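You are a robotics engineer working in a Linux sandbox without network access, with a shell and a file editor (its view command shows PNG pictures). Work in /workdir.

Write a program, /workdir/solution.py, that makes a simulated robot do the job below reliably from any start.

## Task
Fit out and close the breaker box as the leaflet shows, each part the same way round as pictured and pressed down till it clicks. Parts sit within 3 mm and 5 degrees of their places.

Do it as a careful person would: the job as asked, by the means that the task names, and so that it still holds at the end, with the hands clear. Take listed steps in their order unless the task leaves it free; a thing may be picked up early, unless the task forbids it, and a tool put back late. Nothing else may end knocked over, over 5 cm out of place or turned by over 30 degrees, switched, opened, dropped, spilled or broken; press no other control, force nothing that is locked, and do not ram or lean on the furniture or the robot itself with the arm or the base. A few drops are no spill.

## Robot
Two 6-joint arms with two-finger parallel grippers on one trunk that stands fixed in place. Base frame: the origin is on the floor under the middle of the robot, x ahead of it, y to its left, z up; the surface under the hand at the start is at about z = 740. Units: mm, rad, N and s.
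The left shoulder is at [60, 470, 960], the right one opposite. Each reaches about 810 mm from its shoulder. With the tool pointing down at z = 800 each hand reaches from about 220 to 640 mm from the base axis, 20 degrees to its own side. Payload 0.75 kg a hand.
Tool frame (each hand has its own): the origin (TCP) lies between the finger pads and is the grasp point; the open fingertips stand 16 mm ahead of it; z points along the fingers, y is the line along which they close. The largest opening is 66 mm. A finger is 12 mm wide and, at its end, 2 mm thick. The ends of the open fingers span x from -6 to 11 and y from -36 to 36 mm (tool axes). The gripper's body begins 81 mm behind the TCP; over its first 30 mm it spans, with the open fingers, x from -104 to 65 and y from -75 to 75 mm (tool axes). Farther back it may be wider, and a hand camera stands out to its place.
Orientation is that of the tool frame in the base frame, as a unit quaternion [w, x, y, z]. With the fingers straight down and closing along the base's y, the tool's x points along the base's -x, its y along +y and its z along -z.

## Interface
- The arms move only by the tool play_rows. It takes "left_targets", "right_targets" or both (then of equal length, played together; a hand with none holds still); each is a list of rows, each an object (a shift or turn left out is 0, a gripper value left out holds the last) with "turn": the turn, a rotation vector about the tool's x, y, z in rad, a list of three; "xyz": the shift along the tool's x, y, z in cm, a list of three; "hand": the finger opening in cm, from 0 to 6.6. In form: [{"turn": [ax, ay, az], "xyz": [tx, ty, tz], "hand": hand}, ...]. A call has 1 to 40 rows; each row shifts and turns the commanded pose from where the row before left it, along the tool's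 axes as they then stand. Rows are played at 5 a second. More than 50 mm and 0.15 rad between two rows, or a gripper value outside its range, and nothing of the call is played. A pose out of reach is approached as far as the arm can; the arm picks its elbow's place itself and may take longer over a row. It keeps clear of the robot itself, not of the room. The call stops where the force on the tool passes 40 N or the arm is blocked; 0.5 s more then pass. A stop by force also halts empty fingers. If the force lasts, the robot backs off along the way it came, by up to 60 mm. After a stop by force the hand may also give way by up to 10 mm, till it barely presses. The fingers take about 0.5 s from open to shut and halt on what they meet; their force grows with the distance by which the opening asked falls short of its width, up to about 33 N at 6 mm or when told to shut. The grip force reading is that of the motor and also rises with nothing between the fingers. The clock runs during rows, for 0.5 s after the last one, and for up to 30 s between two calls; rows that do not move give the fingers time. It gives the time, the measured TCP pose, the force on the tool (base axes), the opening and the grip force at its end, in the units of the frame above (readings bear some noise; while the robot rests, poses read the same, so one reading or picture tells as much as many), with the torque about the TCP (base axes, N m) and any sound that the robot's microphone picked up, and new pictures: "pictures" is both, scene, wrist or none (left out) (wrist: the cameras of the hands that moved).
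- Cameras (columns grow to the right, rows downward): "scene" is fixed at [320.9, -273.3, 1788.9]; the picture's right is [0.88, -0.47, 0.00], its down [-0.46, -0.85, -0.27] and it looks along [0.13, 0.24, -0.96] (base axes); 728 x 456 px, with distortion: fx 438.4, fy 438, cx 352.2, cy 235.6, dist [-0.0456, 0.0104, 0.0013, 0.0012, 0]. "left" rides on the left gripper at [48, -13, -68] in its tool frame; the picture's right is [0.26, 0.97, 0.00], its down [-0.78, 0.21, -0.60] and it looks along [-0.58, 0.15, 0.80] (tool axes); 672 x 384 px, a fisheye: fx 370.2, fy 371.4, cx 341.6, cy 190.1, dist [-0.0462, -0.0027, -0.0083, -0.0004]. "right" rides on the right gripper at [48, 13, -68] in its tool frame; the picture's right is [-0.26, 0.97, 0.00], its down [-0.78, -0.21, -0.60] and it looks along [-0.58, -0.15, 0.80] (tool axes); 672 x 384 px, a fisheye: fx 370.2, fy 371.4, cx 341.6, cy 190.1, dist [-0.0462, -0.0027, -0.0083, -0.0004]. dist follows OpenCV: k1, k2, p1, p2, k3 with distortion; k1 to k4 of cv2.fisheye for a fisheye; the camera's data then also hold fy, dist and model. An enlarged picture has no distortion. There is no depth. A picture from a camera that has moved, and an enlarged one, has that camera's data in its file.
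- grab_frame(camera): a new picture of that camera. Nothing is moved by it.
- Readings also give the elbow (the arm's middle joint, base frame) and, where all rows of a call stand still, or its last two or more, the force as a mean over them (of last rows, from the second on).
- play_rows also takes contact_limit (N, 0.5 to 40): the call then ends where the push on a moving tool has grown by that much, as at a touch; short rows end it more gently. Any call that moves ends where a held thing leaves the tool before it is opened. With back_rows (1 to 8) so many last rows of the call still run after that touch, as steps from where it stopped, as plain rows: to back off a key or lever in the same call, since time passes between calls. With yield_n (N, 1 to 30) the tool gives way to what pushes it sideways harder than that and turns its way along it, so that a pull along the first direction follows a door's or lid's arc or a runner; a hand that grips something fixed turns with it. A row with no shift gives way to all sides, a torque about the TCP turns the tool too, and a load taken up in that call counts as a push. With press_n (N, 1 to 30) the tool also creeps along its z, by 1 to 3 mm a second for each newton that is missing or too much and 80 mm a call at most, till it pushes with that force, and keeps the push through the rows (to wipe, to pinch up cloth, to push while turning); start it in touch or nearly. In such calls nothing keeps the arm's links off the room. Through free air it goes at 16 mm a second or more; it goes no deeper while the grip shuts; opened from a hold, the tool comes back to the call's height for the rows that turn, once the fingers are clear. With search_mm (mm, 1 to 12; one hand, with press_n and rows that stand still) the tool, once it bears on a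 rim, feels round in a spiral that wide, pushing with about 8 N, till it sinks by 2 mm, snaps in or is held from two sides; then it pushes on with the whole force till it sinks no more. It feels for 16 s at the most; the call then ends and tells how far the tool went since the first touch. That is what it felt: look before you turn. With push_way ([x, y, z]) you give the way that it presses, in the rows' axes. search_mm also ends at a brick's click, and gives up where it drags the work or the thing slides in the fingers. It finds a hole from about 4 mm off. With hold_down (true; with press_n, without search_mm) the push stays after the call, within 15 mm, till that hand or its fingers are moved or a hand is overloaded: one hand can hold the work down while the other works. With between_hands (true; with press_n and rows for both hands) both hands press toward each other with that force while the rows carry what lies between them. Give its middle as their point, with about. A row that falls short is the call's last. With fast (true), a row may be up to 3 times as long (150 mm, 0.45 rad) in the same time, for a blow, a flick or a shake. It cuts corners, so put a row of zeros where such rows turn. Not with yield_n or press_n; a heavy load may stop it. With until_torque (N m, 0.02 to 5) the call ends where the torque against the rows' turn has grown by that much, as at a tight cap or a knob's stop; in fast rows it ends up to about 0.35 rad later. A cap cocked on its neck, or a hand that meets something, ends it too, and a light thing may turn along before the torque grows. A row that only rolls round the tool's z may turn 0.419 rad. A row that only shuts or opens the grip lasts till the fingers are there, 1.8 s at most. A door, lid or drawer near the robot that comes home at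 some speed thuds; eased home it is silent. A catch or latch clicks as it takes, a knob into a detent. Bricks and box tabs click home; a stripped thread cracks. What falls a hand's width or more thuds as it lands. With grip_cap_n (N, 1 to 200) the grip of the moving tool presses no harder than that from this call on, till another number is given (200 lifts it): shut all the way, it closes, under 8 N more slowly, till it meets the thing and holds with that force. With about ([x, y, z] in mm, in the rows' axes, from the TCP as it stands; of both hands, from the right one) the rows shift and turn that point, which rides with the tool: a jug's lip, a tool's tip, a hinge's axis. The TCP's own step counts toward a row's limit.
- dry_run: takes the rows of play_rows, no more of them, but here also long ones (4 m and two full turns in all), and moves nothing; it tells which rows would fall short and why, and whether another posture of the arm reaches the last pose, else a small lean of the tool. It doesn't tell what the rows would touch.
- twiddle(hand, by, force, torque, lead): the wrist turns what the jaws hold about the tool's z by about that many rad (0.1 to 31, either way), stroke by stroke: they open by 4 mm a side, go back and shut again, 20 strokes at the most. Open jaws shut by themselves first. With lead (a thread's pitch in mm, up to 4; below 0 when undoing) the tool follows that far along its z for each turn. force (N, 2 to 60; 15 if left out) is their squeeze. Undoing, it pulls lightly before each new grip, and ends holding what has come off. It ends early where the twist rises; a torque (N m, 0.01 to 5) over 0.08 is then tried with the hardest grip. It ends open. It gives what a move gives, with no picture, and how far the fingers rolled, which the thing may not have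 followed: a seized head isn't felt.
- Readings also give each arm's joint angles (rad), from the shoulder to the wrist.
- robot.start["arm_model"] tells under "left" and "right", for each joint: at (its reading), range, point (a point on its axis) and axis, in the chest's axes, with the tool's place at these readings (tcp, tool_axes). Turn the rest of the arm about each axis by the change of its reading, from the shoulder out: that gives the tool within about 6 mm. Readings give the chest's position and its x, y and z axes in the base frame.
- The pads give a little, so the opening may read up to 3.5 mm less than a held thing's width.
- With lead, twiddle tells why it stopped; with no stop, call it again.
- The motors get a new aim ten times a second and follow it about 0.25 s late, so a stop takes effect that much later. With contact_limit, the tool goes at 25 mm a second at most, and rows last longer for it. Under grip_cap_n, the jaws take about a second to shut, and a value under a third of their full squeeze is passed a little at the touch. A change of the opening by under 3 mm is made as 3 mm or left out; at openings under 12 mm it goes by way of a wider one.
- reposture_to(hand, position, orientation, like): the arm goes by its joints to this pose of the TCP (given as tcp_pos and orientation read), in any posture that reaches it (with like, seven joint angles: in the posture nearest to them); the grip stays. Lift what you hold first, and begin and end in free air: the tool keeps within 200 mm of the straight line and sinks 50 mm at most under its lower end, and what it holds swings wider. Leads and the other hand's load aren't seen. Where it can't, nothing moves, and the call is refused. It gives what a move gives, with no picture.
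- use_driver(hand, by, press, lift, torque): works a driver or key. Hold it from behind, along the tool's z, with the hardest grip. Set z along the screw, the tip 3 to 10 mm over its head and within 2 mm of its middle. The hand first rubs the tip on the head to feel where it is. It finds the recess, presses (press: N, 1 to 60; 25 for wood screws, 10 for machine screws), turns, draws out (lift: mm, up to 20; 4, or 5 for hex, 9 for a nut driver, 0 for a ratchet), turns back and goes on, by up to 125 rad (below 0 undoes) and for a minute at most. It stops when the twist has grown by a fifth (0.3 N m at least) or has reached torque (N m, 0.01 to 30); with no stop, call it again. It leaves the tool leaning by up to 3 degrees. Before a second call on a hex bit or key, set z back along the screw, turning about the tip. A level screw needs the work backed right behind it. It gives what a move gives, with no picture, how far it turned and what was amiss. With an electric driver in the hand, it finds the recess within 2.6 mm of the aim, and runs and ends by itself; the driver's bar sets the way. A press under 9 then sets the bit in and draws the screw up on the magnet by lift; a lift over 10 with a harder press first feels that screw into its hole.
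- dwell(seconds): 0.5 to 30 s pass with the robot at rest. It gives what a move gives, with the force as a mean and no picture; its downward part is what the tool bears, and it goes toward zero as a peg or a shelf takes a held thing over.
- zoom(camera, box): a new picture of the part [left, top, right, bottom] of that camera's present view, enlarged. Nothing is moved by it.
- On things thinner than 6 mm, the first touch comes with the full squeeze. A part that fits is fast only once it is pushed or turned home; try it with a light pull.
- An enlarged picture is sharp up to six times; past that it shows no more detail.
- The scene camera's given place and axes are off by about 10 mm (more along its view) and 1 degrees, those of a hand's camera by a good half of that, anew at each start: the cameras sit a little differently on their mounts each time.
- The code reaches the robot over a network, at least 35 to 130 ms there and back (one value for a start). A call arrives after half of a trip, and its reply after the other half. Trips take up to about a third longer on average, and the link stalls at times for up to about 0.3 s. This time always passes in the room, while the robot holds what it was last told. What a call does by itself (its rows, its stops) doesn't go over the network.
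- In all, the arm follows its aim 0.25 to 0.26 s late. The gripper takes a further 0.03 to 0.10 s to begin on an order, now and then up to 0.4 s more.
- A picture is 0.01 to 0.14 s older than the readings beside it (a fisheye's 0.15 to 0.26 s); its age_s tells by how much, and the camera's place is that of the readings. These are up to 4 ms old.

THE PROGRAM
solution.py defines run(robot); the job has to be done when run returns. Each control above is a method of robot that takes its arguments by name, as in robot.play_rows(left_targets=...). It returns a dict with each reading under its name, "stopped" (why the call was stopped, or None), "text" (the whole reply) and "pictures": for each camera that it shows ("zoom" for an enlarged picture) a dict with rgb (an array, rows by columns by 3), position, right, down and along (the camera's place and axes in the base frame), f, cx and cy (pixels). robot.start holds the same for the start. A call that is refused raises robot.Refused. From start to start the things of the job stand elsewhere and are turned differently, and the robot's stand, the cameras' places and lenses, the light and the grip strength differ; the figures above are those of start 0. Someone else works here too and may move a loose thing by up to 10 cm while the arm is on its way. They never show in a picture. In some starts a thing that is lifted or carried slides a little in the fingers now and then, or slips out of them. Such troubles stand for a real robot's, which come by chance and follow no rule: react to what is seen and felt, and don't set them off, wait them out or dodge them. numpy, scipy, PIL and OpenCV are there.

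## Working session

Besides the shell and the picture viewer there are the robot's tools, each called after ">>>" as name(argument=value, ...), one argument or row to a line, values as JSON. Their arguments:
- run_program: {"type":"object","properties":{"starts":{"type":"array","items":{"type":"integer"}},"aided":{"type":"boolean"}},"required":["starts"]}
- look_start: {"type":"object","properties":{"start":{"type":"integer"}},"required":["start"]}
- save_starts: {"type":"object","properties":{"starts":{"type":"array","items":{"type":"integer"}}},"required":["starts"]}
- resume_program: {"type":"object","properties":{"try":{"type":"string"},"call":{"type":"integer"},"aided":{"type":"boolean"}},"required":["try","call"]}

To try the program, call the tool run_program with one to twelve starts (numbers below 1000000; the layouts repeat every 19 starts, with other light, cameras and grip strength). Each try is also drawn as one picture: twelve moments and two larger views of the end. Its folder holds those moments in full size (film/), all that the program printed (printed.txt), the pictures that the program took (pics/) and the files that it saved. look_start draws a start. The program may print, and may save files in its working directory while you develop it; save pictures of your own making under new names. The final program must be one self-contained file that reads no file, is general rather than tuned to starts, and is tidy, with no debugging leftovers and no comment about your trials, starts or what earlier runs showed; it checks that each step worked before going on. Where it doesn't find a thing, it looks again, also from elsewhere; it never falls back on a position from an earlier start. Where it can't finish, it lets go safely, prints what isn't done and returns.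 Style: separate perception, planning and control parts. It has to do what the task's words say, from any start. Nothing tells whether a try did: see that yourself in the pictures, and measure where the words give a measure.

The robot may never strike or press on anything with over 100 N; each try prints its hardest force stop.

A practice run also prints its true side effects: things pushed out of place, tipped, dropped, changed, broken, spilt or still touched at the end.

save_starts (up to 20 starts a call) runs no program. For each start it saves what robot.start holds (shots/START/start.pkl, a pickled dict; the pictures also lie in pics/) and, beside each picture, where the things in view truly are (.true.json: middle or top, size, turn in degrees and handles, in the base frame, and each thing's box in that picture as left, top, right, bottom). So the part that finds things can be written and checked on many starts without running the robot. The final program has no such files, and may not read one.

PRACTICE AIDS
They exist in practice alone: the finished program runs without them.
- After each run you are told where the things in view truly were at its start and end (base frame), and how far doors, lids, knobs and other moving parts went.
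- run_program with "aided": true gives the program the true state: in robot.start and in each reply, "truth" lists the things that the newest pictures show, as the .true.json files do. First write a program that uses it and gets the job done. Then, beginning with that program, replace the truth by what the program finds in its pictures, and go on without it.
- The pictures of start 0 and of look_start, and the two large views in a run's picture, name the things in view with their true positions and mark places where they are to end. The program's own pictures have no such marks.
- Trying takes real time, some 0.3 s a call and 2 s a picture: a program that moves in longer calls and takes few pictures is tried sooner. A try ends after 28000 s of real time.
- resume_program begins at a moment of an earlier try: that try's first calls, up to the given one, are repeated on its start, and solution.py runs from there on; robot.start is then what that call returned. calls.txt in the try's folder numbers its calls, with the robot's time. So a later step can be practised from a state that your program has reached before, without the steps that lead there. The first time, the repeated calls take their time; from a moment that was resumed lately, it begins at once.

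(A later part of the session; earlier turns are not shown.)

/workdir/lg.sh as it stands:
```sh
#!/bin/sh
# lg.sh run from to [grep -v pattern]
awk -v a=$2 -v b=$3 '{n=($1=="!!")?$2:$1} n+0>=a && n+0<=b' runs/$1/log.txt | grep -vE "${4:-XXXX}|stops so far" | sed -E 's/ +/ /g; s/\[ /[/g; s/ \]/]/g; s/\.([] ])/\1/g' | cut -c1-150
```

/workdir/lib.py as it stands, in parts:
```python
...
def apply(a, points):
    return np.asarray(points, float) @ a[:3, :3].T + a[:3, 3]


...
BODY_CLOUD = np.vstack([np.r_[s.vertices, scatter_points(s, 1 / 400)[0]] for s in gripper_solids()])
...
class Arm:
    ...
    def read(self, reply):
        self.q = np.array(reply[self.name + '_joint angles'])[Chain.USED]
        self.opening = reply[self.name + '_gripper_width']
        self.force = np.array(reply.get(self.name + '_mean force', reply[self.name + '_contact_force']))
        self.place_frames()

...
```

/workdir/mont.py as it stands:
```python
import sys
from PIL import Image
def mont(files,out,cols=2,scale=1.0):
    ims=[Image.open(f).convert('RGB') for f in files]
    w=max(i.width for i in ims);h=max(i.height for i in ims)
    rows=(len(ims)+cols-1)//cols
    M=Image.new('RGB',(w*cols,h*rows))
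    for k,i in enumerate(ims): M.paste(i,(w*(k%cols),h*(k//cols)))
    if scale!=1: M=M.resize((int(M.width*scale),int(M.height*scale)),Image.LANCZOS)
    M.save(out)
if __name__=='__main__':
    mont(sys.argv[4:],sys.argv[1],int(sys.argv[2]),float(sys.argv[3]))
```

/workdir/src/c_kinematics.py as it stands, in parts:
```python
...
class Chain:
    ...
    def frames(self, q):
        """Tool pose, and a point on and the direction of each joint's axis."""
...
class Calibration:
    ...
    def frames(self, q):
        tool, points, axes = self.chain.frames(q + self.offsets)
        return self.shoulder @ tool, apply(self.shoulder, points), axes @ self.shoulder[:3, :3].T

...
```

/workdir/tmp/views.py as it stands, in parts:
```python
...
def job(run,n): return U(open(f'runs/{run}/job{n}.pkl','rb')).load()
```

```bash
cd /workdir && cat src/h_arm*; ls runs | tail -15
```

```text
# ======================================================================================
# Control: one arm
# ======================================================================================

class Setback(Exception):
    """A step did not go as planned."""


class Stopped(Setback):
    """A move was cut short."""


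class Empty(Setback):
    """The fingers shut on nothing."""


class Arm:
    """Moves an arm by its joints, allowing for their friction and give."""

    GIVE = np.array([4.0, 3.0, 4.0, 20.0, 15.0, 30.0]) / 1000  # rad per N m
    FRICTION = np.array([[-2.4, -4, -7.3, -1, -3.5, -2], [2.2, 2.8, 6.5, 3.5, 2.5, 2.5]]) / 1000
    SAG = np.array([[0, -66, -29, -150, -80, 0], [0, -16, -30, -150, -70, 0]]) / 1000  # rad per m of lever
    JITTER = np.array([0.6, 2, 3.5, 1.5, 1.5, 4]) / 1000

    def __init__(self, robot, name):
        start = robot.start
        self.robot, self.name = robot, name
        self.side = 1 if name == 'left' else -1
        self.chain = Chain(start['arm_model'][name])
        w, x, y, z = start[name + '_orientation']
        tool = pose(start[name + '_tcp_pos'], Rotation.from_quat([x, y, z, w]).as_matrix())
        self.shoulder = pose(start['chest position'] + self.chain.shoulder)
        self.model = Calibration(self.chain, self.shoulder, inv(tool) @ camera_pose(start['pictures'][name]))
        self.hand = Frame(pose())
        self.camera = Camera(self.model.mount, self.hand)
        self.fingers = [Frame(pose(), self.hand, finger_solids(side)) for side in (-1, 1)]
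        self.links = [Frame(pose(), self.hand, gripper_solids())] + [
            Frame(pose(), None, [box(50, 50, (-60, 340), OTHER, traced=False)]) for _ in range(2)]
        self.learnt_lag, self.trim = np.zeros((2, 2, 6))
        self.correction = (np.zeros(6), np.zeros(6))
        self.clicks, self.pops, self.load = 0, [], None
        self.read(start)
        self.aim = self.home = self.q

    def stand_aside(self):
        """Takes the arm out of the scene camera's way, to the place where it rests from then on."""
        if self.side * self.robot.start['pictures']['scene']['position'][1] < 700:
            tool = leaning_tool([200, 700 * self.side, 1000], 50 * self.side, 0, 0)
        else:
            tool = leaning_tool([100, 220 * self.side, 1000], -80 * self.side, 0, 0)
        self.aim = self.home = self.chain.solve(inv(self.shoulder) @ tool)[0]
        self.sync()

    def anchor(self, robot_pose):
        self.model = Calibration(self.chain, robot_pose @ self.shoulder, self.model.mount)
        self.place_frames()

    @property
    def tool(self):
        return self.hand.local

    @property
    def at_rest(self):
        return abs(self.q - self.home).max() < 0.1

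    def local_error(self, q):
        """What the last picture showed beyond the calibration; it fades as the arm moves on."""
        where, step = self.correction
        return step * np.exp(-((q - where) ** 2).sum() / 0.2 ** 2)

    def place_frames(self):
        self.hand.local = nudged(self.model.forward(self.q), self.local_error(self.q))
        self.camera.local = self.model.mount
        for side, finger in zip((-1, 1), self.fingers):
            finger.local = pose(Y * side * self.opening / 2)
        _, points, axes = self.model.frames(self.q)
        for link, start, end in zip(self.links[1:], points[1:], points[2:]):
            along = unit(end - start)
            link.local = pose(start, np.c_[np.cross(axes[1], along), axes[1], along])

    def read(self, reply):
        self.q = np.array(reply[self.name + '_joint angles'])[Chain.USED]
        self.opening = reply[self.name + '_gripper_width']
        self.force = np.array(reply.get(self.name + '_mean force', reply[self.name + '_contact_force']))
        self.place_frames()

    def heed(self, reply):
        """Takes in the reply to a move; the parts that click home are counted, less those that pop out again."""
        self.read(reply)
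        sounds = str(reply.get('heard'))
        self.clicks += sounds.count('snap') - sounds.count('pop')
        self.pops += [apply(self.tool, TIP)] * sounds.count('pop')
        if reply['stopped'] or 'now the measured' in reply['text']:
            self.aim = self.q
            raise Stopped(f"the {self.name} arm was stopped: {reply['stopped']}")

    def joints_for(self, tool):
        q = self.model.solve(tool)[0]
        return self.model.solve(nudged(tool, -self.local_error(q)))[0]

    def jacobian(self, q, point):
        """Motion of a point of the tool (mm) and turn of the tool, for each joint's turn."""
        tool, points, axes = self.model.frames(q)
        return np.c_[np.cross(axes, apply(tool, point) - points), axes].T

    def lags(self, q):
        """How far the aim leads each joint that turns back (first row) or forth (second row)."""
        tool, points, axes = self.chain.frames(q)
        levers = np.cross(points[3] + 60 * tool[:3, 2] - points, axes)[:, 2] / 1000
        return self.FRICTION + self.SAG * levers + self.learnt_lag + self.trim

    def sync(self):
        """Tells the robot the aim outright, since a sum of many rows drifts."""
        tool = self.shoulder @ self.chain.frames(self.aim)[0]
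        orientation = np.roll(Rotation.from_matrix(tool[:3, :3]).as_quat(), 1)
        self.heed(self.robot.reposture_to(hand=self.name, position=tool[:3, 3].tolist(), orientation=orientation.tolist(),
                                          like=np.insert(self.aim, 2, 0).tolist()))

    def send(self, aims, opening=None, still=0):
        """Plays a list of joint aims, one to a row where they lie near enough together."""
        rows, last = [], self.chain.frames(self.aim)[0]
        for aim in aims:
            tool = self.chain.frames(aim)[0]
            shift, turn = apart(last, tool)
            count = int(max(shift / 48, turn / 0.145)) + 1
            way = [between(last, tool, i / count) for i in range(count + 1)]
            rows += [{'xyz': list(step[:3] / 10), 'turn': list(step[3:])} for step in map(difference, way, way[1:])]
            self.aim, last = aim, tool
        rows += [{'xyz': [0, 0, 0]} for _ in range(still)]
        if opening is not None:
            rows[0]['hand'] = float(np.clip(opening, 0, 66)) / 10
        for first in range(0, len(rows), 40):
            self.heed(self.robot.play_rows(**{self.name + '_targets': rows[first:first + 40]}))

    def follow(self, path, opening=None, still=0, push=None):
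        """Leads the joints through the path and tells which way each went last.

        A joint that is to stand still is aimed well within its friction.  push adds a force: (vector, point of the tool).
        """
        aims, last, heading = [], self.q, np.zeros(6)
        low, high = self.lags(self.q)
        margin = np.minimum((high - low) / 2, 0.009)
        idle = np.clip(self.aim - self.q, low + margin, high - margin)
        for q in path:
            moves = abs(q - last) > 0.0008
            heading, last = np.where(moves, np.sign(q - last), heading), np.where(moves, q, last)
            aims.append(q + np.select([heading < 0, heading > 0], list(self.lags(q)), idle))
            if push is not None:
                aims[-1] += self.GIVE * (push[0] @ self.jacobian(q, push[1])[:3]) / 1000
        self.send(aims, opening, still)
        return np.array([heading < 0, heading > 0])

    def follow_freely(self, path, opening=None, still=0):
        """Follows a path in free air, and learns from where the joints come to rest."""
        before, way = self.q, np.array([[-1], [1]])
        went = self.follow(path, opening, still)
        excess, moved = np.clip(self.aim - self.q - self.lags(self.q), -0.006, 0.006), abs(self.q - before) > 0.002
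        self.learnt_lag += 0.08 * went * moved * (excess + self.trim)
        self.trim = np.clip(np.where(moved, 0.3 * (self.trim + went * excess),
                                     self.trim + 0.7 * went * way * np.maximum(way * excess, 0)), -0.009, 0.009)

    def swing(self, waypoints, opening=None, pace=35):
        """Travels through joint waypoints in free air, easing in and out; pace is in mm a row."""
        path = []
        for a, b in zip([self.q] + list(waypoints), waypoints):
            count = int(max(abs(b - a) * [700, 700, 450, 300, 300, 280]) / pace * 1.3) + 1
            path += [a + (b - a) * (1 - np.cos(np.pi * (i + 1) / count)) / 2 for i in range(count)]
        self.trim *= 0
        self.follow(path, opening, still=1)

    def line(self, goal, pace):
        shift, turn = apart(self.tool, goal)
        count = int(max(shift, 200 * turn) / pace) + 1
        return [self.joints_for(between(self.tool, goal, (i + 1) / count)) for i in range(count)]

    def glide(self, goal, pace=10, opening=None):
        self.trim *= 0
        self.follow(self.line(goal, pace), opening)

    def step_to(self, goal, point, within=(0.8, 0.8, 1.5)):
        """Joint angles that bring a point of the tool near its goal; a joint turns only if that is worth its jitter."""
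        scale = np.r_[within, [0.018 * min(within)] * 3]
        error = np.r_[-self.miss(goal, point), rotvec(goal @ inv(self.tool))] / scale
        used = np.array(list(itertools.product((0, 1), repeat=6)))[:, None]
        slopes = used * self.jacobian(self.q, point) / scale[:, None]
        across = slopes.transpose(0, 2, 1)
        steps = np.linalg.solve(across @ slopes + np.eye(6) / 0.04 ** 2, across @ error[:, None])
        costs = (((slopes @ steps)[..., 0] - error) ** 2).sum(1) + ((slopes * self.JITTER) ** 2).sum((1, 2))
        return self.q + steps[costs.argmin(), :, 0]

    def miss(self, goal, point):
        return apply(self.tool, point) - apply(goal, point)

    def settle(self, goal, point, within=(0.8, 0.8, 1.5), tries=12):
        """Corrects in free air till the point of the tool is where the goal has it."""
        for _ in range(tries):
            if (abs(self.miss(goal, point)) < within).all() and apart(self.tool, goal)[1] < 2 * DEG:
                break
            self.follow_freely([self.step_to(goal, point, np.minimum(within, (1, 1, 2)))])

    def lower(self, goal, point, beyond):
        """Goes down to a pose and a little beyond, in short steps, till something holds the tool up."""
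        start = self.miss(goal, point)[2]
        for height in np.linspace(start, -beyond, int(max(start + beyond, 0) / 3) + 2)[1:]:
            if self.miss(goal, point)[2] > height + 1:
                self.follow([self.step_to(shifted(goal, height * Z), point)])
            trace('  lower', height, self.miss(goal, point), self.force)
            if self.miss(goal, point)[2] > height + 4.5:
                break

    def work_in(self, goal, point):
        """Lowers the load into a seat, circling under a light push where it catches.  Returns whether it went in."""
        self.lower(goal, point, 2)
        for radius, force in ((0, 6), (1.5, 6), (2.5, 7), (3.5, 8), (1.5, 10), (3, 11)):
            height = self.miss(goal, point)[2]
            if height < (3.2 if radius else 2):
                break
            offsets = [radius * rot(Z * a)[0] for a in np.arange(9 if radius else 0) * np.pi / 4] + [0 * X]
            self.follow([self.joints_for(shifted(goal, o + (height - 1) * Z)) for o in offsets], push=(-force * Z, point))
            trace('  wiggle', radius, self.miss(goal, point), self.force, self.opening)
            if 4 < self.miss(goal, point)[2] < height - 2:
                self.lower(goal, point, 2)
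        return self.miss(goal, point)[2] < 4

    def slide(self, goal, point):
        """Moves a load that rests on something sideways till it is over its goal."""
        for _ in range(3):
            self.follow([self.step_to(shifted(goal, self.miss(goal, point)[2] * Z), point, (0.8, 0.5, 1))])
            trace('  slide', self.miss(goal, point), self.force)
            if abs(self.miss(goal, point)[1]) < 0.8:
                break

    def press(self, goal, point, hardest, clicks):
        """Presses down harder and harder till the count of clicks has passed the given one."""
        for force in np.linspace(10, hardest, round((hardest - 10) / 4) + 1):
            if self.clicks > clicks:
                break
            q = self.step_to(shifted(goal, self.miss(goal, point)[2] * Z), point)
            q[1] = max(q[1], self.q[1]) + 0.002
            try:
                self.follow([q], push=(-force * Z, point), still=1)
            except Stopped:
                break
            trace('  press', force, self.miss(goal, point), self.force, self.opening)
        self.relax()

    def haul(self, goals):
        """Drags what the fingers hold through some poses, pushing as hard as that takes."""
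        push = np.zeros(3)
        for goal in goals:
            for _ in range(6):
                try:
                    self.follow(self.line(goal, 4), push=(push, TIP))
                except Stopped:
                    push = np.zeros(3)
                trace('  haul', push, self.miss(goal, TIP), self.force, self.opening)
                if np.linalg.norm(self.miss(goal, TIP)) < 2:
                    break
                push = np.clip(push - np.clip(0.6 * self.miss(goal, TIP), -4, 4), -15, 15)

    def relax(self):
        self.send([self.q + self.lags(self.q).mean(0)])

    def grip(self, opening):
        self.send([self.aim], opening, still=3)

025_start73
025_start77
025_start85
026_start73
027_start101
027_start102
027_start105
027_start106
027_start108
027_start111
027_start112
027_start95
027_start97
027_start98
027_start99
```

```bash
cd /workdir && grep -E "=====|SETBACK|CRASH" runs/027_start108/log.txt | cut -c1-200; ./lg.sh 027_start108 360 470 "glance|held|  fit|lower" | cut -c1-220 | head -70
```

```text
62 ===== t=87 real=150 cpu=27 mem=260 cable entry
101 ===== t=151 real=222 cpu=31 mem=260 cable entry
195 ===== t=297 real=383 cpu=40 mem=260 neutral bar
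266 ===== t=412 real=514 cpu=45 mem=260 earth bar
348 ===== t=550 real=668 cpu=51 mem=260 main switch
391 SETBACK the left arm was stopped: stopped in row 40 (left hand): the force on the tool passed its limit at 40 N (the readings are from after the stop); the commanded pose is now the measured one 
431 SETBACK the left arm was stopped: stopped in row 5 (left hand): the held thing left the tool; the commanded pose is now the measured one 
463 SETBACK the left arm was stopped: stopped in row 9 (left hand): the force on the tool passed its limit at 40 N (the readings are from after the stop); the commanded pose is now the measured one 
559 ===== t=839 real=1208 cpu=69 mem=260 safety switch
623 ===== t=923 real=1330 cpu=73 mem=260 orange breaker
659 ===== t=964 real=1387 cpu=77 mem=260 black breaker
691 ===== t=1007 real=1436 cpu=79 mem=260 black breaker
726 ===== t=1048 real=1486 cpu=82 mem=260 green breaker
775 ===== t=1102 real=1556 cpu=85 mem=260 green breaker
862 ===== t=1198 real=1698 cpu=94 mem=260 busbar
1001 ===== t=1402 real=1857 cpu=101 mem=260 cover
1092 ===== t=1532 real=1960 cpu=106 mem=260 blanking plate
1125 ===== t=1586 real=2001 cpu=108 mem=260 blanking plate
1162 ===== t=1638 real=2043 cpu=111 mem=260 nest
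361 at grasp [-0.5 0.1 -0.7] [-9.9 2.8 2.8]
362 gripped 38.00 37.70 [-0.4 0.6 -1.8]
363 lifted 30 [-1.7 -0.1 26.4]
365 carrying <main sw [172 306 42] t89/90 err [-0 -0.6 0]> v365
365 shift in hand [-0.5 -0 0.5 0.1 -0.8 -0.6]
365 put False [22.5 314.2 17.9] [0 -1 0]
368 travel left [-0.8 0.7 -2.6] reach 567.78
370 carrying <main sw [21 280 26] t90/90 err [0.2 0.7 -0.3]> v370
371 lined up [-0.7 1.4 -2.1]
380 travel left [-0.3 -0.9 -1] reach 516.98
382 lying <main sw [23 280 18] t91/90 err [-0.2 0.8 -0.1]> v382 left 45.00 3.34
386 at grasp [0.3 0.6 0.1] [-6.7 3.5 3.2]
387 gripped 45.00 44.50 [0.4 0.4 -0.5]
388 lifted 30 [-0.7 -0.7 28.5]
390 carrying <main sw [23 279 46] t90/90 err [-0.4 1.1 0.3]> v390
390 shift in hand [0.7 -0.2 0.4 -0.1 -0.5 -0]
390 put False [22.5 279 0] [0 0 1]
 !! 391 ['stopped in row 40 (left hand): the force on the tool passed its limit at 40 N (the readings are from after the stop); the commanded pose is 
391 SETBACK the left arm was stopped: stopped in row 40 (left hand): the force on the tool passed its limit at 40 N (the readings are from after the s
395 carrying <main sw [36 281 91] t1/1 err [-0.1 -0.3 -0.2] dy0> v395
398 travel left [-0.9 -0.2 -1.4] reach 450.80
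400 carrying <main sw [22 279 28] t89/89 err [0.5 -1 0.3]> v400
400 lined up [-0.7 0 -2.1]
409 travel left [0.7 -0.7 1.8] reach 371.05
410 base? 0.50 0.47 [0.1 -0.2 -0] <base [-13 0 23] t3> v410
418 stray? busbar 388 0.21
419 survey v419 <cover [70 -280 30] t0/0 err [0.1 0.1 0.1] dy-0> <main sw [22 281 18] t90/90 err [-0.5 -0.2 0.3]> <safety [187 121 14] t82/82 err [0.5
421 base? 0.50 0.47 [0 -0.1 -0] <base [-13 0 23] t3> v421
423 travel left [0.1 -0.2 -0.1] reach 451.16
425 lying <main sw [22 281 19] t90/90 err [-0.3 -0.2 0.6]> v425 left 45.00 3.17
429 at grasp [-1.1 -0.5 -0.6] [-6.5 0.3 4.4]
430 gripped 45.00 44.50 [0 -0.3 -0.3]
436 travel left [-2.4 -2 2.5] reach 371.04
437 base? 0.50 0.47 [0.3 -0.4 -0] <base [-13 0 23] t3> v437
445 stray? busbar 388 0.20
446 survey v446 <cover [70 -280 30] t0/0 err [0.1 0.1 0.1] dy-0> <safety [187 121 14] t82/82 err [0.5 0.5 0.3]> <orange [-65 280 36] t1/0 err [-0.1 0.
448 base? 0.50 0.47 [0.3 -0.4 -0] <base [-13 0 23] t3> v448
450 travel left [0.3 -1.3 -0.4] reach 452.30
452 lying <main sw [20 284 19] t89/90 err [0 0.6 0.6]> v452 left 45.00 3.38
457 at grasp [0.3 -0.3 -0] [-7.7 0 4.3]
458 gripped 45.00 44.50 [0.3 -0.3 -0]
459 lifted 30 [-0.3 0.3 27.9]
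461 carrying <main sw [20 284 47] t90/90 err [0.2 -0.4 0.3]> v461
461 shift in hand [0.5 -0.2 -0 -0.3 0.3 -0]
461 put False [22.5 279 0] [0 0 1]
 !! 463 ['stopped in row 9 (left hand): the force on the tool passed its limit at 40 N (the readings are from after the stop); the commanded pose is n
463 SETBACK the left arm was stopped: stopped in row 9 (left hand): the force on the tool passed its limit at 40 N (the readings are from after the st
467 carrying <main sw [37 280 95] t1/0 err [0.6 -0.2 0.2] dy-0> v467
470 travel left [-0.1 0.4 -0.9] reach 452.10
```

```bash
cd /workdir && cat tmp/views.py; cat dev.py; sed -n 385,395p runs/027_start108/calls.txt | cut -c1-300; sed -n 385,395p runs/027_start108/joints.txt | cut -c1-300
```

```text
from lib import *
import pickle,json,glob,os,re
from PIL import Image
np.set_printoptions(precision=2,suppress=True,linewidth=170)
def pics(run):
    calls=[i+1 for i,l in enumerate(open(f'runs/{run}/calls.txt')) if 'zoom' in l]
    fs=sorted(glob.glob(f'runs/{run}/pics/*_zoom.png'),key=lambda f:int(os.path.basename(f).split('_')[0]))
    return dict(zip(calls,fs))
def picture(f):
    j=json.load(open(f[:-3]+'json')); j['rgb']=np.array(Image.open(f).convert('RGB')); return j
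SH={s.name:s for s in LARGEST_FIRST}
def restore(run,n,P=None):
    d=pickle.load(open(f'runs/{run}/s{n:04d}.pkl','rb')); P=P or pics(run)
    cam=Camera(d['cam']); cam.tint=d['tint']; v=View(picture(P[n]),cam)
    parts=[Part(SH[a],b) for a,b,c in d['parts']]
    bodies=[Frame(pose(),None,board_solids())]+parts+[Frame(t@pose(Y*s*o/2),None,finger_solids(s)) for t,o,_ in d['arms'] for s in(-1,1)]
    return v,bodies,parts,d
import lib,sys,time
class U(pickle.Unpickler):
    def find_class(s,m,n):
        if n=='Spy' or 'Refused' in n: return type('Spy',(Exception,) if n!='Spy' else (),{})
        if n=='shape_named': return SH.get
        if m.startswith('<') or m in('solution','__main__'): return getattr(lib,n)
        return super().find_class(m,n)
def job(run,n): return U(open(f'runs/{run}/job{n}.pkl','rb')).load()
# development harness: logs calls, keeps pictures
import pickle, time, os, sys, copyreg, traceback, resource
np.set_printoptions(precision=1,suppress=True,linewidth=200,legacy='1.25')
LOG=open('log.txt','w'); DEV={}; TIMES={}; T0=time.time()
def log(*a): print(*a,file=LOG,flush=True)
class Spy:
    KNOWN=('tcp_pos','orientation','contact_force','mean force','moment','gripper_width','grasp_force','joint angles','elbow','chest','joints allow','stops so far')
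    def __init__(s,robot): s.r=robot; s.start=robot.start; s.Refused=robot.Refused; s.n=0; s.truth=robot.start.get('truth'); s.last=robot.start; s.b=s.truth and [np.array(t['centre'])-((0,0,0) if 'board' in t['name'] else (55,0,19)) for t in s.truth if 'breaker box' in t['name']][0]
    def __getstate__(s): return dict(n=s.n,truth=s.truth,b=s.b)
    def __setstate__(s,d): s.__dict__.update(d)
    def __getattr__(s,k):
        if k.startswith('_') or k=='r': raise AttributeError(k)
        def f(**kw):
            t=time.time(); r=getattr(s.r,k)(**kw); s.n+=1; TIMES[k]=TIMES.get(k,0)+np.array([1,time.time()-t])
            if r.get('truth'): s.truth=r['truth']
            if k not in('zoom','grab_frame'):
                s.last=r; odd=[l for l in r['text'].split('\n')[1:] if not any(w in l.split(':')[0] for w in s.KNOWN)]
                if odd or r['stopped']: log('   !!',s.n,odd,r['stopped'])
            if os.path.exists('STOP') or os.path.exists('/workdir/STOP'): raise SystemError('stopped by hand')
            return r
        return f
def overlay(view,bodies,traced=None,spacing=5,flip=True):
    im=view.rgb.copy(); o=view.outline(bodies,traced or bodies,spacing)
    if len(o):
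        for p in view.pixels(o.in_camera()): cv2.circle(im,(int(round(p[0]*16)),int(round(p[1]*16))),10,(255,0,255),-1,cv2.LINE_AA,4)
    return im[::-1,::-1] if flip else im
def shape_named(n): return [s for s in LARGEST_FIRST if s.name==n][0]
def picklable():
    import types; m=types.ModuleType(__name__); m.__dict__.update(globals()); sys.modules[__name__]=m; copyreg.pickle(Shape,lambda s:(shape_named,(s.name,)))
def fmt(a):
    R=DEV['robot']
    if isinstance(a,(float,np.floating)): return f'{a:.2f}'
    if isinstance(a,Part):
        s=f'<{a.shape.name[:7]} {a.middle.round(0)} t{np.arccos(np.clip(a.world[2,2],-1,1))/DEG:.0f}'; T=[t for t in R.truth or [] if a.shape.name.split()[0] in t['name']]
        if T:
            t=min(T,key=lambda t:np.linalg.norm(t['centre']-R.b-a.middle)); s+=f"/{t['tilt']:.0f} err {a.middle-t['centre']+R.b}"
            if t['tilt']<20: s+=' dy%.0f'%((np.arctan2(a.world[1,0],a.world[0,0])/DEG-t['yaw'])%180-90)
        return s+'>'
    if isinstance(a,View):
        sc=DEV['job'].scene; cv2.imwrite(f'v{R.n:04d}.jpg',overlay(a,sc.bodies())[...,::-1])
        pickle.dump(dict(cam=a.camera.world,tint=a.camera.tint,parts=[(p.shape.name,p.world,p.parent is not None) for p in sc.parts],arms=[(m.tool,m.opening,m.camera is a.camera) for m in sc.arms]),open(f's{R.n:04d}.pkl','wb')); return f'v{R.n}'
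    if isinstance(a,Job):
        pickle.dump(a,open(f'job{R.n}.pkl','wb')); return f"t={R.last['t']:.0f} real={time.time()-T0:.0f} cpu={time.process_time():.0f} mem={resource.getrusage(0).ru_maxrss//1024}"
    if isinstance(a,tuple): return ' '.join(map(fmt,a))
    return str(a)
def trace(*a):
    if not str(a[0]).startswith('lead'): log(DEV['robot'].n,*map(fmt,a))
RESUME=None
JL=open('joints.txt','w'); real_send=Arm.send
def send(s,aims,opening=None,still=0):
    q0,a0=s.q,s.aim
    try: real_send(s,aims,opening,still)
    finally: print(s.robot.n,s.side,sys._getframe(2).f_code.co_name,len(aims),still,int(s.load is not None),*['%.4f'%v for v in np.r_[q0,a0,s.aim,s.q,s.force]],file=JL,flush=True)
Arm.send=send
real_run=run; real_init=Job.__init__
def init(s,robot): DEV['job']=s; real_init(s,robot)
Job.__init__=init
def run(robot):
    picklable()
    try:
        if RESUME:
            job=DEV['job']=pickle.load(open('/workdir/runs/'+RESUME,'rb')); R=DEV['robot']=job.robot; R.r=robot; R.last=R.start=robot.start; R.Refused=robot.Refused
            job.work(); job.tidy_up()
        else:
            R=DEV['robot']=Spy(robot); real_run(R)
    except Exception: log(traceback.format_exc()); print('CRASH')
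    log('END',TIMES)
385 601.9 s play_rows
386 602.6 s play_rows
387 604.2 s play_rows
388 605.9 s play_rows
389 606.7 s play_rows
390 606.7 s zoom
391 616.4 s play_rows
392 617.1 s play_rows
393 618.1 s play_rows
394 618.8 s play_rows
395 618.9 s zoom
589 1 glide 2 0 0 -0.0590 0.6560 1.6420 0.8190 1.0790 1.0330 -0.0597 0.6364 1.6368 0.8255 1.0773 1.0293 -0.0594 0.5958 1.6266 0.8105 1.1020 1.0585 -0.0590 0.6270 1.6370 0.8080 1.1010 1.0560 0.3000 -0.6000 -6.5000
590 1 swing 5 1 0 -0.0590 0.6270 1.6370 0.8080 1.1010 1.0560 -0.0594 0.5958 1.6266 0.8105 1.1020 1.0585 -0.0592 0.4629 1.5852 0.7586 1.2228 1.1876 -0.0590 0.4920 1.5990 0.7570 1.2220 1.1900 1.0000 0.9000 -7.2000
591 1 swing 16 1 0 -0.0590 0.4920 1.5990 0.7570 1.2220 1.1900 -0.0592 0.4629 1.5852 0.7586 1.2228 1.1876 0.3357 0.5692 1.4829 -0.1846 1.1463 2.0032 0.3320 0.5690 1.4910 -0.1780 1.1410 2.0000 0.5000 -0.8000 3.9000
593 1 approach 1 0 0 0.3320 0.5710 1.4910 -0.1780 1.1400 2.0020 0.3357 0.5692 1.4829 -0.1846 1.1463 2.0032 0.3357 0.5692 1.4829 -0.1846 1.1463 2.0032 0.3320 0.5710 1.4910 -0.1780 1.1400 2.0020 1.0400 -0.1200 4.2000
595 1 glide 5 0 0 0.3320 0.5710 1.4910 -0.1780 1.1400 2.0020 0.3357 0.5692 1.4829 -0.1846 1.1463 2.0032 0.3385 0.6060 1.5042 -0.1952 1.0904 2.0134 0.3400 0.6110 1.5060 -0.1940 1.0930 2.0140 0.6000 -0.4000 4.1000
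596 1 lower 1 0 0 0.3400 0.6110 1.5060 -0.1940 1.0930 2.0140 0.3385 0.6060 1.5042 -0.1952 1.0904 2.0134 0.3343 0.6117 1.4979 -0.1945 1.0853 2.0134 0.3390 0.6200 1.5060 -0.1920 1.0910 2.0120 -8.2000 2.4000 2.7000
597 1 lower 1 0 0 0.3390 0.6200 1.5060 -0.1920 1.0910 2.0120 0.3343 0.6117 1.4979 -0.1945 1.0853 2.0134 0.3332 0.6202 1.4979 -0.1924 1.0784 2.0114 0.3370 0.6250 1.5060 -0.1920 1.0820 2.0120 -4.1000 1.8000 3.5000
598 1 close_on 1 3 0 0.3370 0.6250 1.5060 -0.1920 1.0820 2.0120 0.3332 0.6202 1.4979 -0.1924 1.0784 2.0114 0.3332 0.6202 1.4979 -0.1924 1.0784 2.0114 0.3370 0.6250 1.5060 -0.1920 1.0800 2.0110 -1.2500 0.0900 3.6700
599 1 glide 6 0 1 0.3370 0.6250 1.5060 -0.1920 1.0800 2.0110 0.3332 0.6202 1.4979 -0.1924 1.0784 2.0114 0.3365 0.5381 1.4691 -0.1823 1.1550 1.9914 0.3370 0.5830 1.4780 -0.1800 1.1550 1.9910 2.5000 -0.1000 -8.6000
600 1 pick 1 0 1 0.3370 0.5830 1.4780 -0.1800 1.1550 1.9910 0.3365 0.5381 1.4691 -0.1823 1.1550 1.9914 0.3365 0.5381 1.4691 -0.1823 1.1550 1.9914 0.3370 0.5830 1.4770 -0.1800 1.1590 1.9900 2.0000 -0.9500 -8.8700
603 1 swing 39 1 1 0.3370 0.5830 1.4770 -0.1800 1.1590 1.9900 0.3365 0.5381 1.4691 -0.1823 1.1550 1.9914 0.6472 0.7063 1.0417 0.1850 1.3104 -0.9504 0.6460 0.7090 1.0580 0.1800 1.3060 -0.9510 0.6000 -0.6000 2.6000
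```

```bash
cd /workdir && grep -E "^(388|389|391|392|393|462|463|464|465) " runs/027_start108/joints.txt; ./lg.sh 027_start108 470 560 "glance|held|  fit|lower" | cut -c1-160 | head -50; python3 mont.py tmp/m.png 2 0.8 runs/027_start108/v0390.jpg runs/027_start108/v0395.jpg
```

```text
388 1 glide 6 0 1 0.5030 0.8340 1.2900 -0.4800 1.3280 2.2790 0.5065 0.8263 1.2842 -0.4822 1.3249 2.2862 0.5029 0.7415 1.2695 -0.4733 1.3866 2.2486 0.5030 0.7800 1.2860 -0.4690 1.3790 2.2530 6.1000 -3.0000 -8.1000
389 1 pick 1 0 1 0.5030 0.7800 1.2860 -0.4690 1.3790 2.2530 0.5029 0.7415 1.2695 -0.4733 1.3866 2.2486 0.5029 0.7415 1.2695 -0.4733 1.3866 2.2486 0.5030 0.7800 1.2860 -0.4690 1.3790 2.2530 5.0300 -2.8200 -8.7900
391 1 swing 38 1 1 0.5030 0.7800 1.2860 -0.4690 1.3790 2.2530 0.5029 0.7415 1.2695 -0.4733 1.3866 2.2486 -0.1610 0.7050 1.5880 1.0750 1.3190 0.8970 -0.1610 0.7050 1.5880 1.0750 1.3190 0.8970 -3.6000 -1.3000 5.0000
392 1 put_away 1 0 1 -0.1610 0.7050 1.5880 1.0750 1.3190 0.8970 -0.1610 0.7050 1.5880 1.0750 1.3190 0.8970 -0.1611 0.6855 1.5809 1.0820 1.3207 0.8975 -0.1610 0.7050 1.5880 1.0750 1.3190 0.8990 2.1000 0.0000 -6.2000
393 1 glide 2 0 1 -0.1610 0.7050 1.5880 1.0750 1.3190 0.8990 -0.1611 0.6855 1.5809 1.0820 1.3207 0.8975 -0.1611 0.6448 1.5812 1.0735 1.3367 0.9251 -0.1610 0.6700 1.5880 1.0720 1.3260 0.9130 7.4000 -0.3000 -8.1000
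463 1 swing 38 1 1 -0.0170 0.5920 1.6390 0.6070 1.0310 -1.9390 -0.0172 0.5519 1.6283 0.6126 1.0322 -1.9369 -0.1660 0.7100 1.5850 1.0890 1.3390 0.8900 -0.1660 0.7100 1.5850 1.0890 1.3390 0.8900 -4.2000 -0.8000 3.3000
464 1 put_away 1 0 1 -0.1660 0.7100 1.5850 1.0890 1.3390 0.8900 -0.1660 0.7100 1.5850 1.0890 1.3390 0.8900 -0.1661 0.6905 1.5779 1.0960 1.3408 0.8905 -0.1660 0.7100 1.5800 1.0890 1.3400 0.8900 -2.0000 -1.0000 -6.1000
465 1 glide 2 0 1 -0.1660 0.7100 1.5800 1.0890 1.3400 0.8900 -0.1661 0.6905 1.5779 1.0960 1.3408 0.8905 -0.1661 0.6497 1.5733 1.0881 1.3574 0.9161 -0.1660 0.6720 1.5800 1.0860 1.3490 0.9080 4.8000 -0.5000 -8.4000
470 travel left [-0.1 0.4 -0.9] reach 452.10
472 carrying <main sw [21 279 28] t90/90 err [0.2 -0.8 0.8]> v472
472 lined up [-1.4 0.2 -2.4]
480 travel left [-0.4 -0.7 1.3] reach 371.06
481 base? 0.50 0.47 [0.2 -0.1 -0] <base [-13 0 23] t3> v481
489 stray? busbar 388 0.20
490 survey v490 <cover [70 -280 30] t0/0 err [0.1 0.1 0.1] dy-0> <safety [187 121 14] t82/82 err [0.5 0.5 0.3]> <orange [-65 280 36] t1/0 err [-0.1 0.
492 base? 0.50 0.47 [0.2 -0.1 -0] <base [-13 0 23] t3> v492
494 travel left [-0.9 -0.8 -0.2] reach 449.22
496 lying <main sw [21 280 19] t89/90 err [0.2 -0.2 0.6]> v496 left 45.00 3.17
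501 at grasp [-0.3 -0.4 0.4] [-4.9 -0.1 3.7]
502 gripped 45.00 44.50 [0.2 -0.2 -0.7]
503 lifted 30 [-2.4 -0.3 27]
505 carrying <main sw [19 279 45] t90/90 err [-0.1 -0.1 1]> v505
505 shift in hand [0.5 -0.1 -0.1 -0.2 0.6 -0.1]
505 put False [22.5 279 0] [0 0 1]
508 travel left [1.7 0 10.2] reach 456.94
514 carrying <main sw [25 278 58] t3/3 err [0.5 -0.3 -0.5] dy-0> v514
516 lined up [0.6 -0.7 3.6]
525 travel left [0.2 0.6 -0.6] reach 488.41
527 lying <main sw [26 278 35] t0/0 err [-0.4 0.4 0.4] dy0> v527 left 45.00 -0.91
531 at grasp [0.6 0 0.6] [-0.9 -0.4 0]
532 gripped 45.00 44.50 [1 -0.1 0.9]
533 lifted 30 [-0.8 -1.1 26.8]
535 carrying <main sw [25 278 62] t0/0 err [0.2 -0.1 0.4] dy-0> v535
535 shift in hand [0.5 -0.2 -0.2 -0.2 -0.4 0.2]
535 put True [-13.7 81.4 8.5] [-0 -0 1]
538 travel left [-0.9 -0.2 -3] reach 526.13
540 carrying <main sw [-13 76 85] t3/3 err [0.1 0.3 -0.1] dy-0> v540
540 lined up [-1.1 -0.2 -3.7]
544 carrying <main sw [-11 79 55] t3/3 err [0.9 0 -0.3] dy0> v544
546 lined up [0 0.5 0.5]
551 wiggle 0 [1 -0.3 2] [12.7 -8.1 0] 44.50
552 press 10.00 [0.6 -0 2] [-4.9 3.2 12.3] 44.50
553 press 14.00 [0.6 -0 2] [-3.1 2.5 14.8] 44.50
554 press 18.00 [0.6 -0 2] [-1.2 -0.1 20] 44.50
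555 press 22.00 [0.6 -0 2] [-0.9 -0.5 20.8] 44.50
 !! 556 ['heard: snap'] None
556 press 26.00 [0.5 0.1 0.4] [8.4 -5.9 24.4] 44.50
559 ===== t=839 real=1208 cpu=69 mem=260 safety switch
```

View /workdir/tmp/m.png

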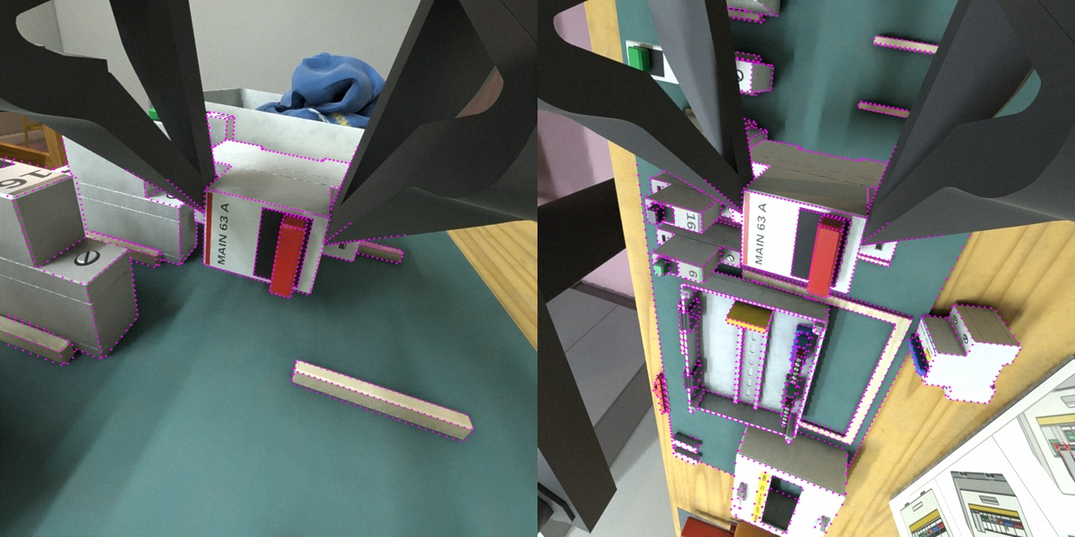

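```bash
cd /workdir && ls runs/027_start108/ | grep -v -E "^[vs][0-9]" ; ls runs/027_start108/film; cat > tmp/x.py <<'E'
exec(open('tmp/views.py').read())
j=job('027_start108',348); a=j.scene.arms[0]
for q in ([-0.161,0.705,1.588,1.075,1.319,0.897],):
    tool,pts,axes=a.model.frames(np.array(q)); print(tool,pts)
    b=apply(tool,BODY_CLOUD); print(b.min(0),b.max(0)); print(b[b[:,2].argsort()[:5]])
print(j.robot.b)
for t in j.robot.truth: print(t['name'],np.array(t.get('centre',0))-j.robot.b,t.get('size'))
E
python3 - < tmp/x.py
```

```text
calls.txt
film
film.png
job1001.pkl
job101.pkl
job1092.pkl
job1125.pkl
job1162.pkl
job195.pkl
job266.pkl
job348.pkl
job559.pkl
job62.pkl
job623.pkl
job659.pkl
job691.pkl
job726.pkl
job775.pkl
job862.pkl
joints.txt
log.txt
pics
printed.txt
solution.py
00_0s.png
01_45s.png
02_122s.png
03_174s.png
04_252s.png
05_403s.png
06_564s.png
07_868s.png
08_1014s.png
09_1192s.png
10_1467s.png
11_1701s.png
[[  0.02  -1.     0.02  33.86]
 [ -0.52  -0.03  -0.86 303.12]
 [  0.86   0.    -0.52 102.47]
 [  0.     0.     0.     1.  ]] [[-429.33  400.12  212.65]
 [-429.33  400.12  212.65]
 [-193.28  437.33  403.51]
 [  28.91  474.18  205.45]
 [  28.91  474.18  205.45]
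 [  28.91  474.18  205.45]]
[-44.07 331.92  67.26] [107.31 524.04 254.57]
[[ 51.65 439.26  67.26]
 [  7.67 437.92  67.37]
 [ 50.58 444.73  67.69]
 [ 25.08 445.3   67.86]
 [  7.46 444.9   67.96]]
[490.  70. 748.]
neutral bar [45. 49. 19.] [52.0, 12.0, 30.0]
earth bar [ 45. -47.  19.] [52.0, 12.0, 30.0]
cable entry [-90.  60.  22.] [34.0, 14.0, 18.0]
cable entry [-89. -60.  22.] [34.0, 14.0, 18.0]
red-lever main switch [173. 306.  16.] [36.0, 82.0, 71.0]
blue-lever safety switch [186. 120.  14.] [36.0, 82.0, 71.0]
orange-lever breaker [-65. 280.  35.] [18.0, 82.0, 71.0]
black-lever breaker [-65. 380.  35.] [18.0, 82.0, 71.0]
black-lever breaker [-65. 230.  35.] [18.0, 82.0, 71.0]
green-lever breaker [-65. 330.  35.] [18.0, 82.0, 71.0]
green-lever breaker [-65. 180.  35.] [18.0, 82.0, 71.0]
comb busbar [-168. -199.   -1.] [106.0, 13.0, 29.0]
front cover [  70. -280.   30.] [240.0, 156.0, 60.0]
blanking plate [-122. -325.    6.] [18.0, 50.0, 12.0]
blanking plate [-122. -375.    6.] [18.0, 50.0, 12.0]
breaker box base [-13.   0.  22.] [240.0, 156.0, 38.0]
```

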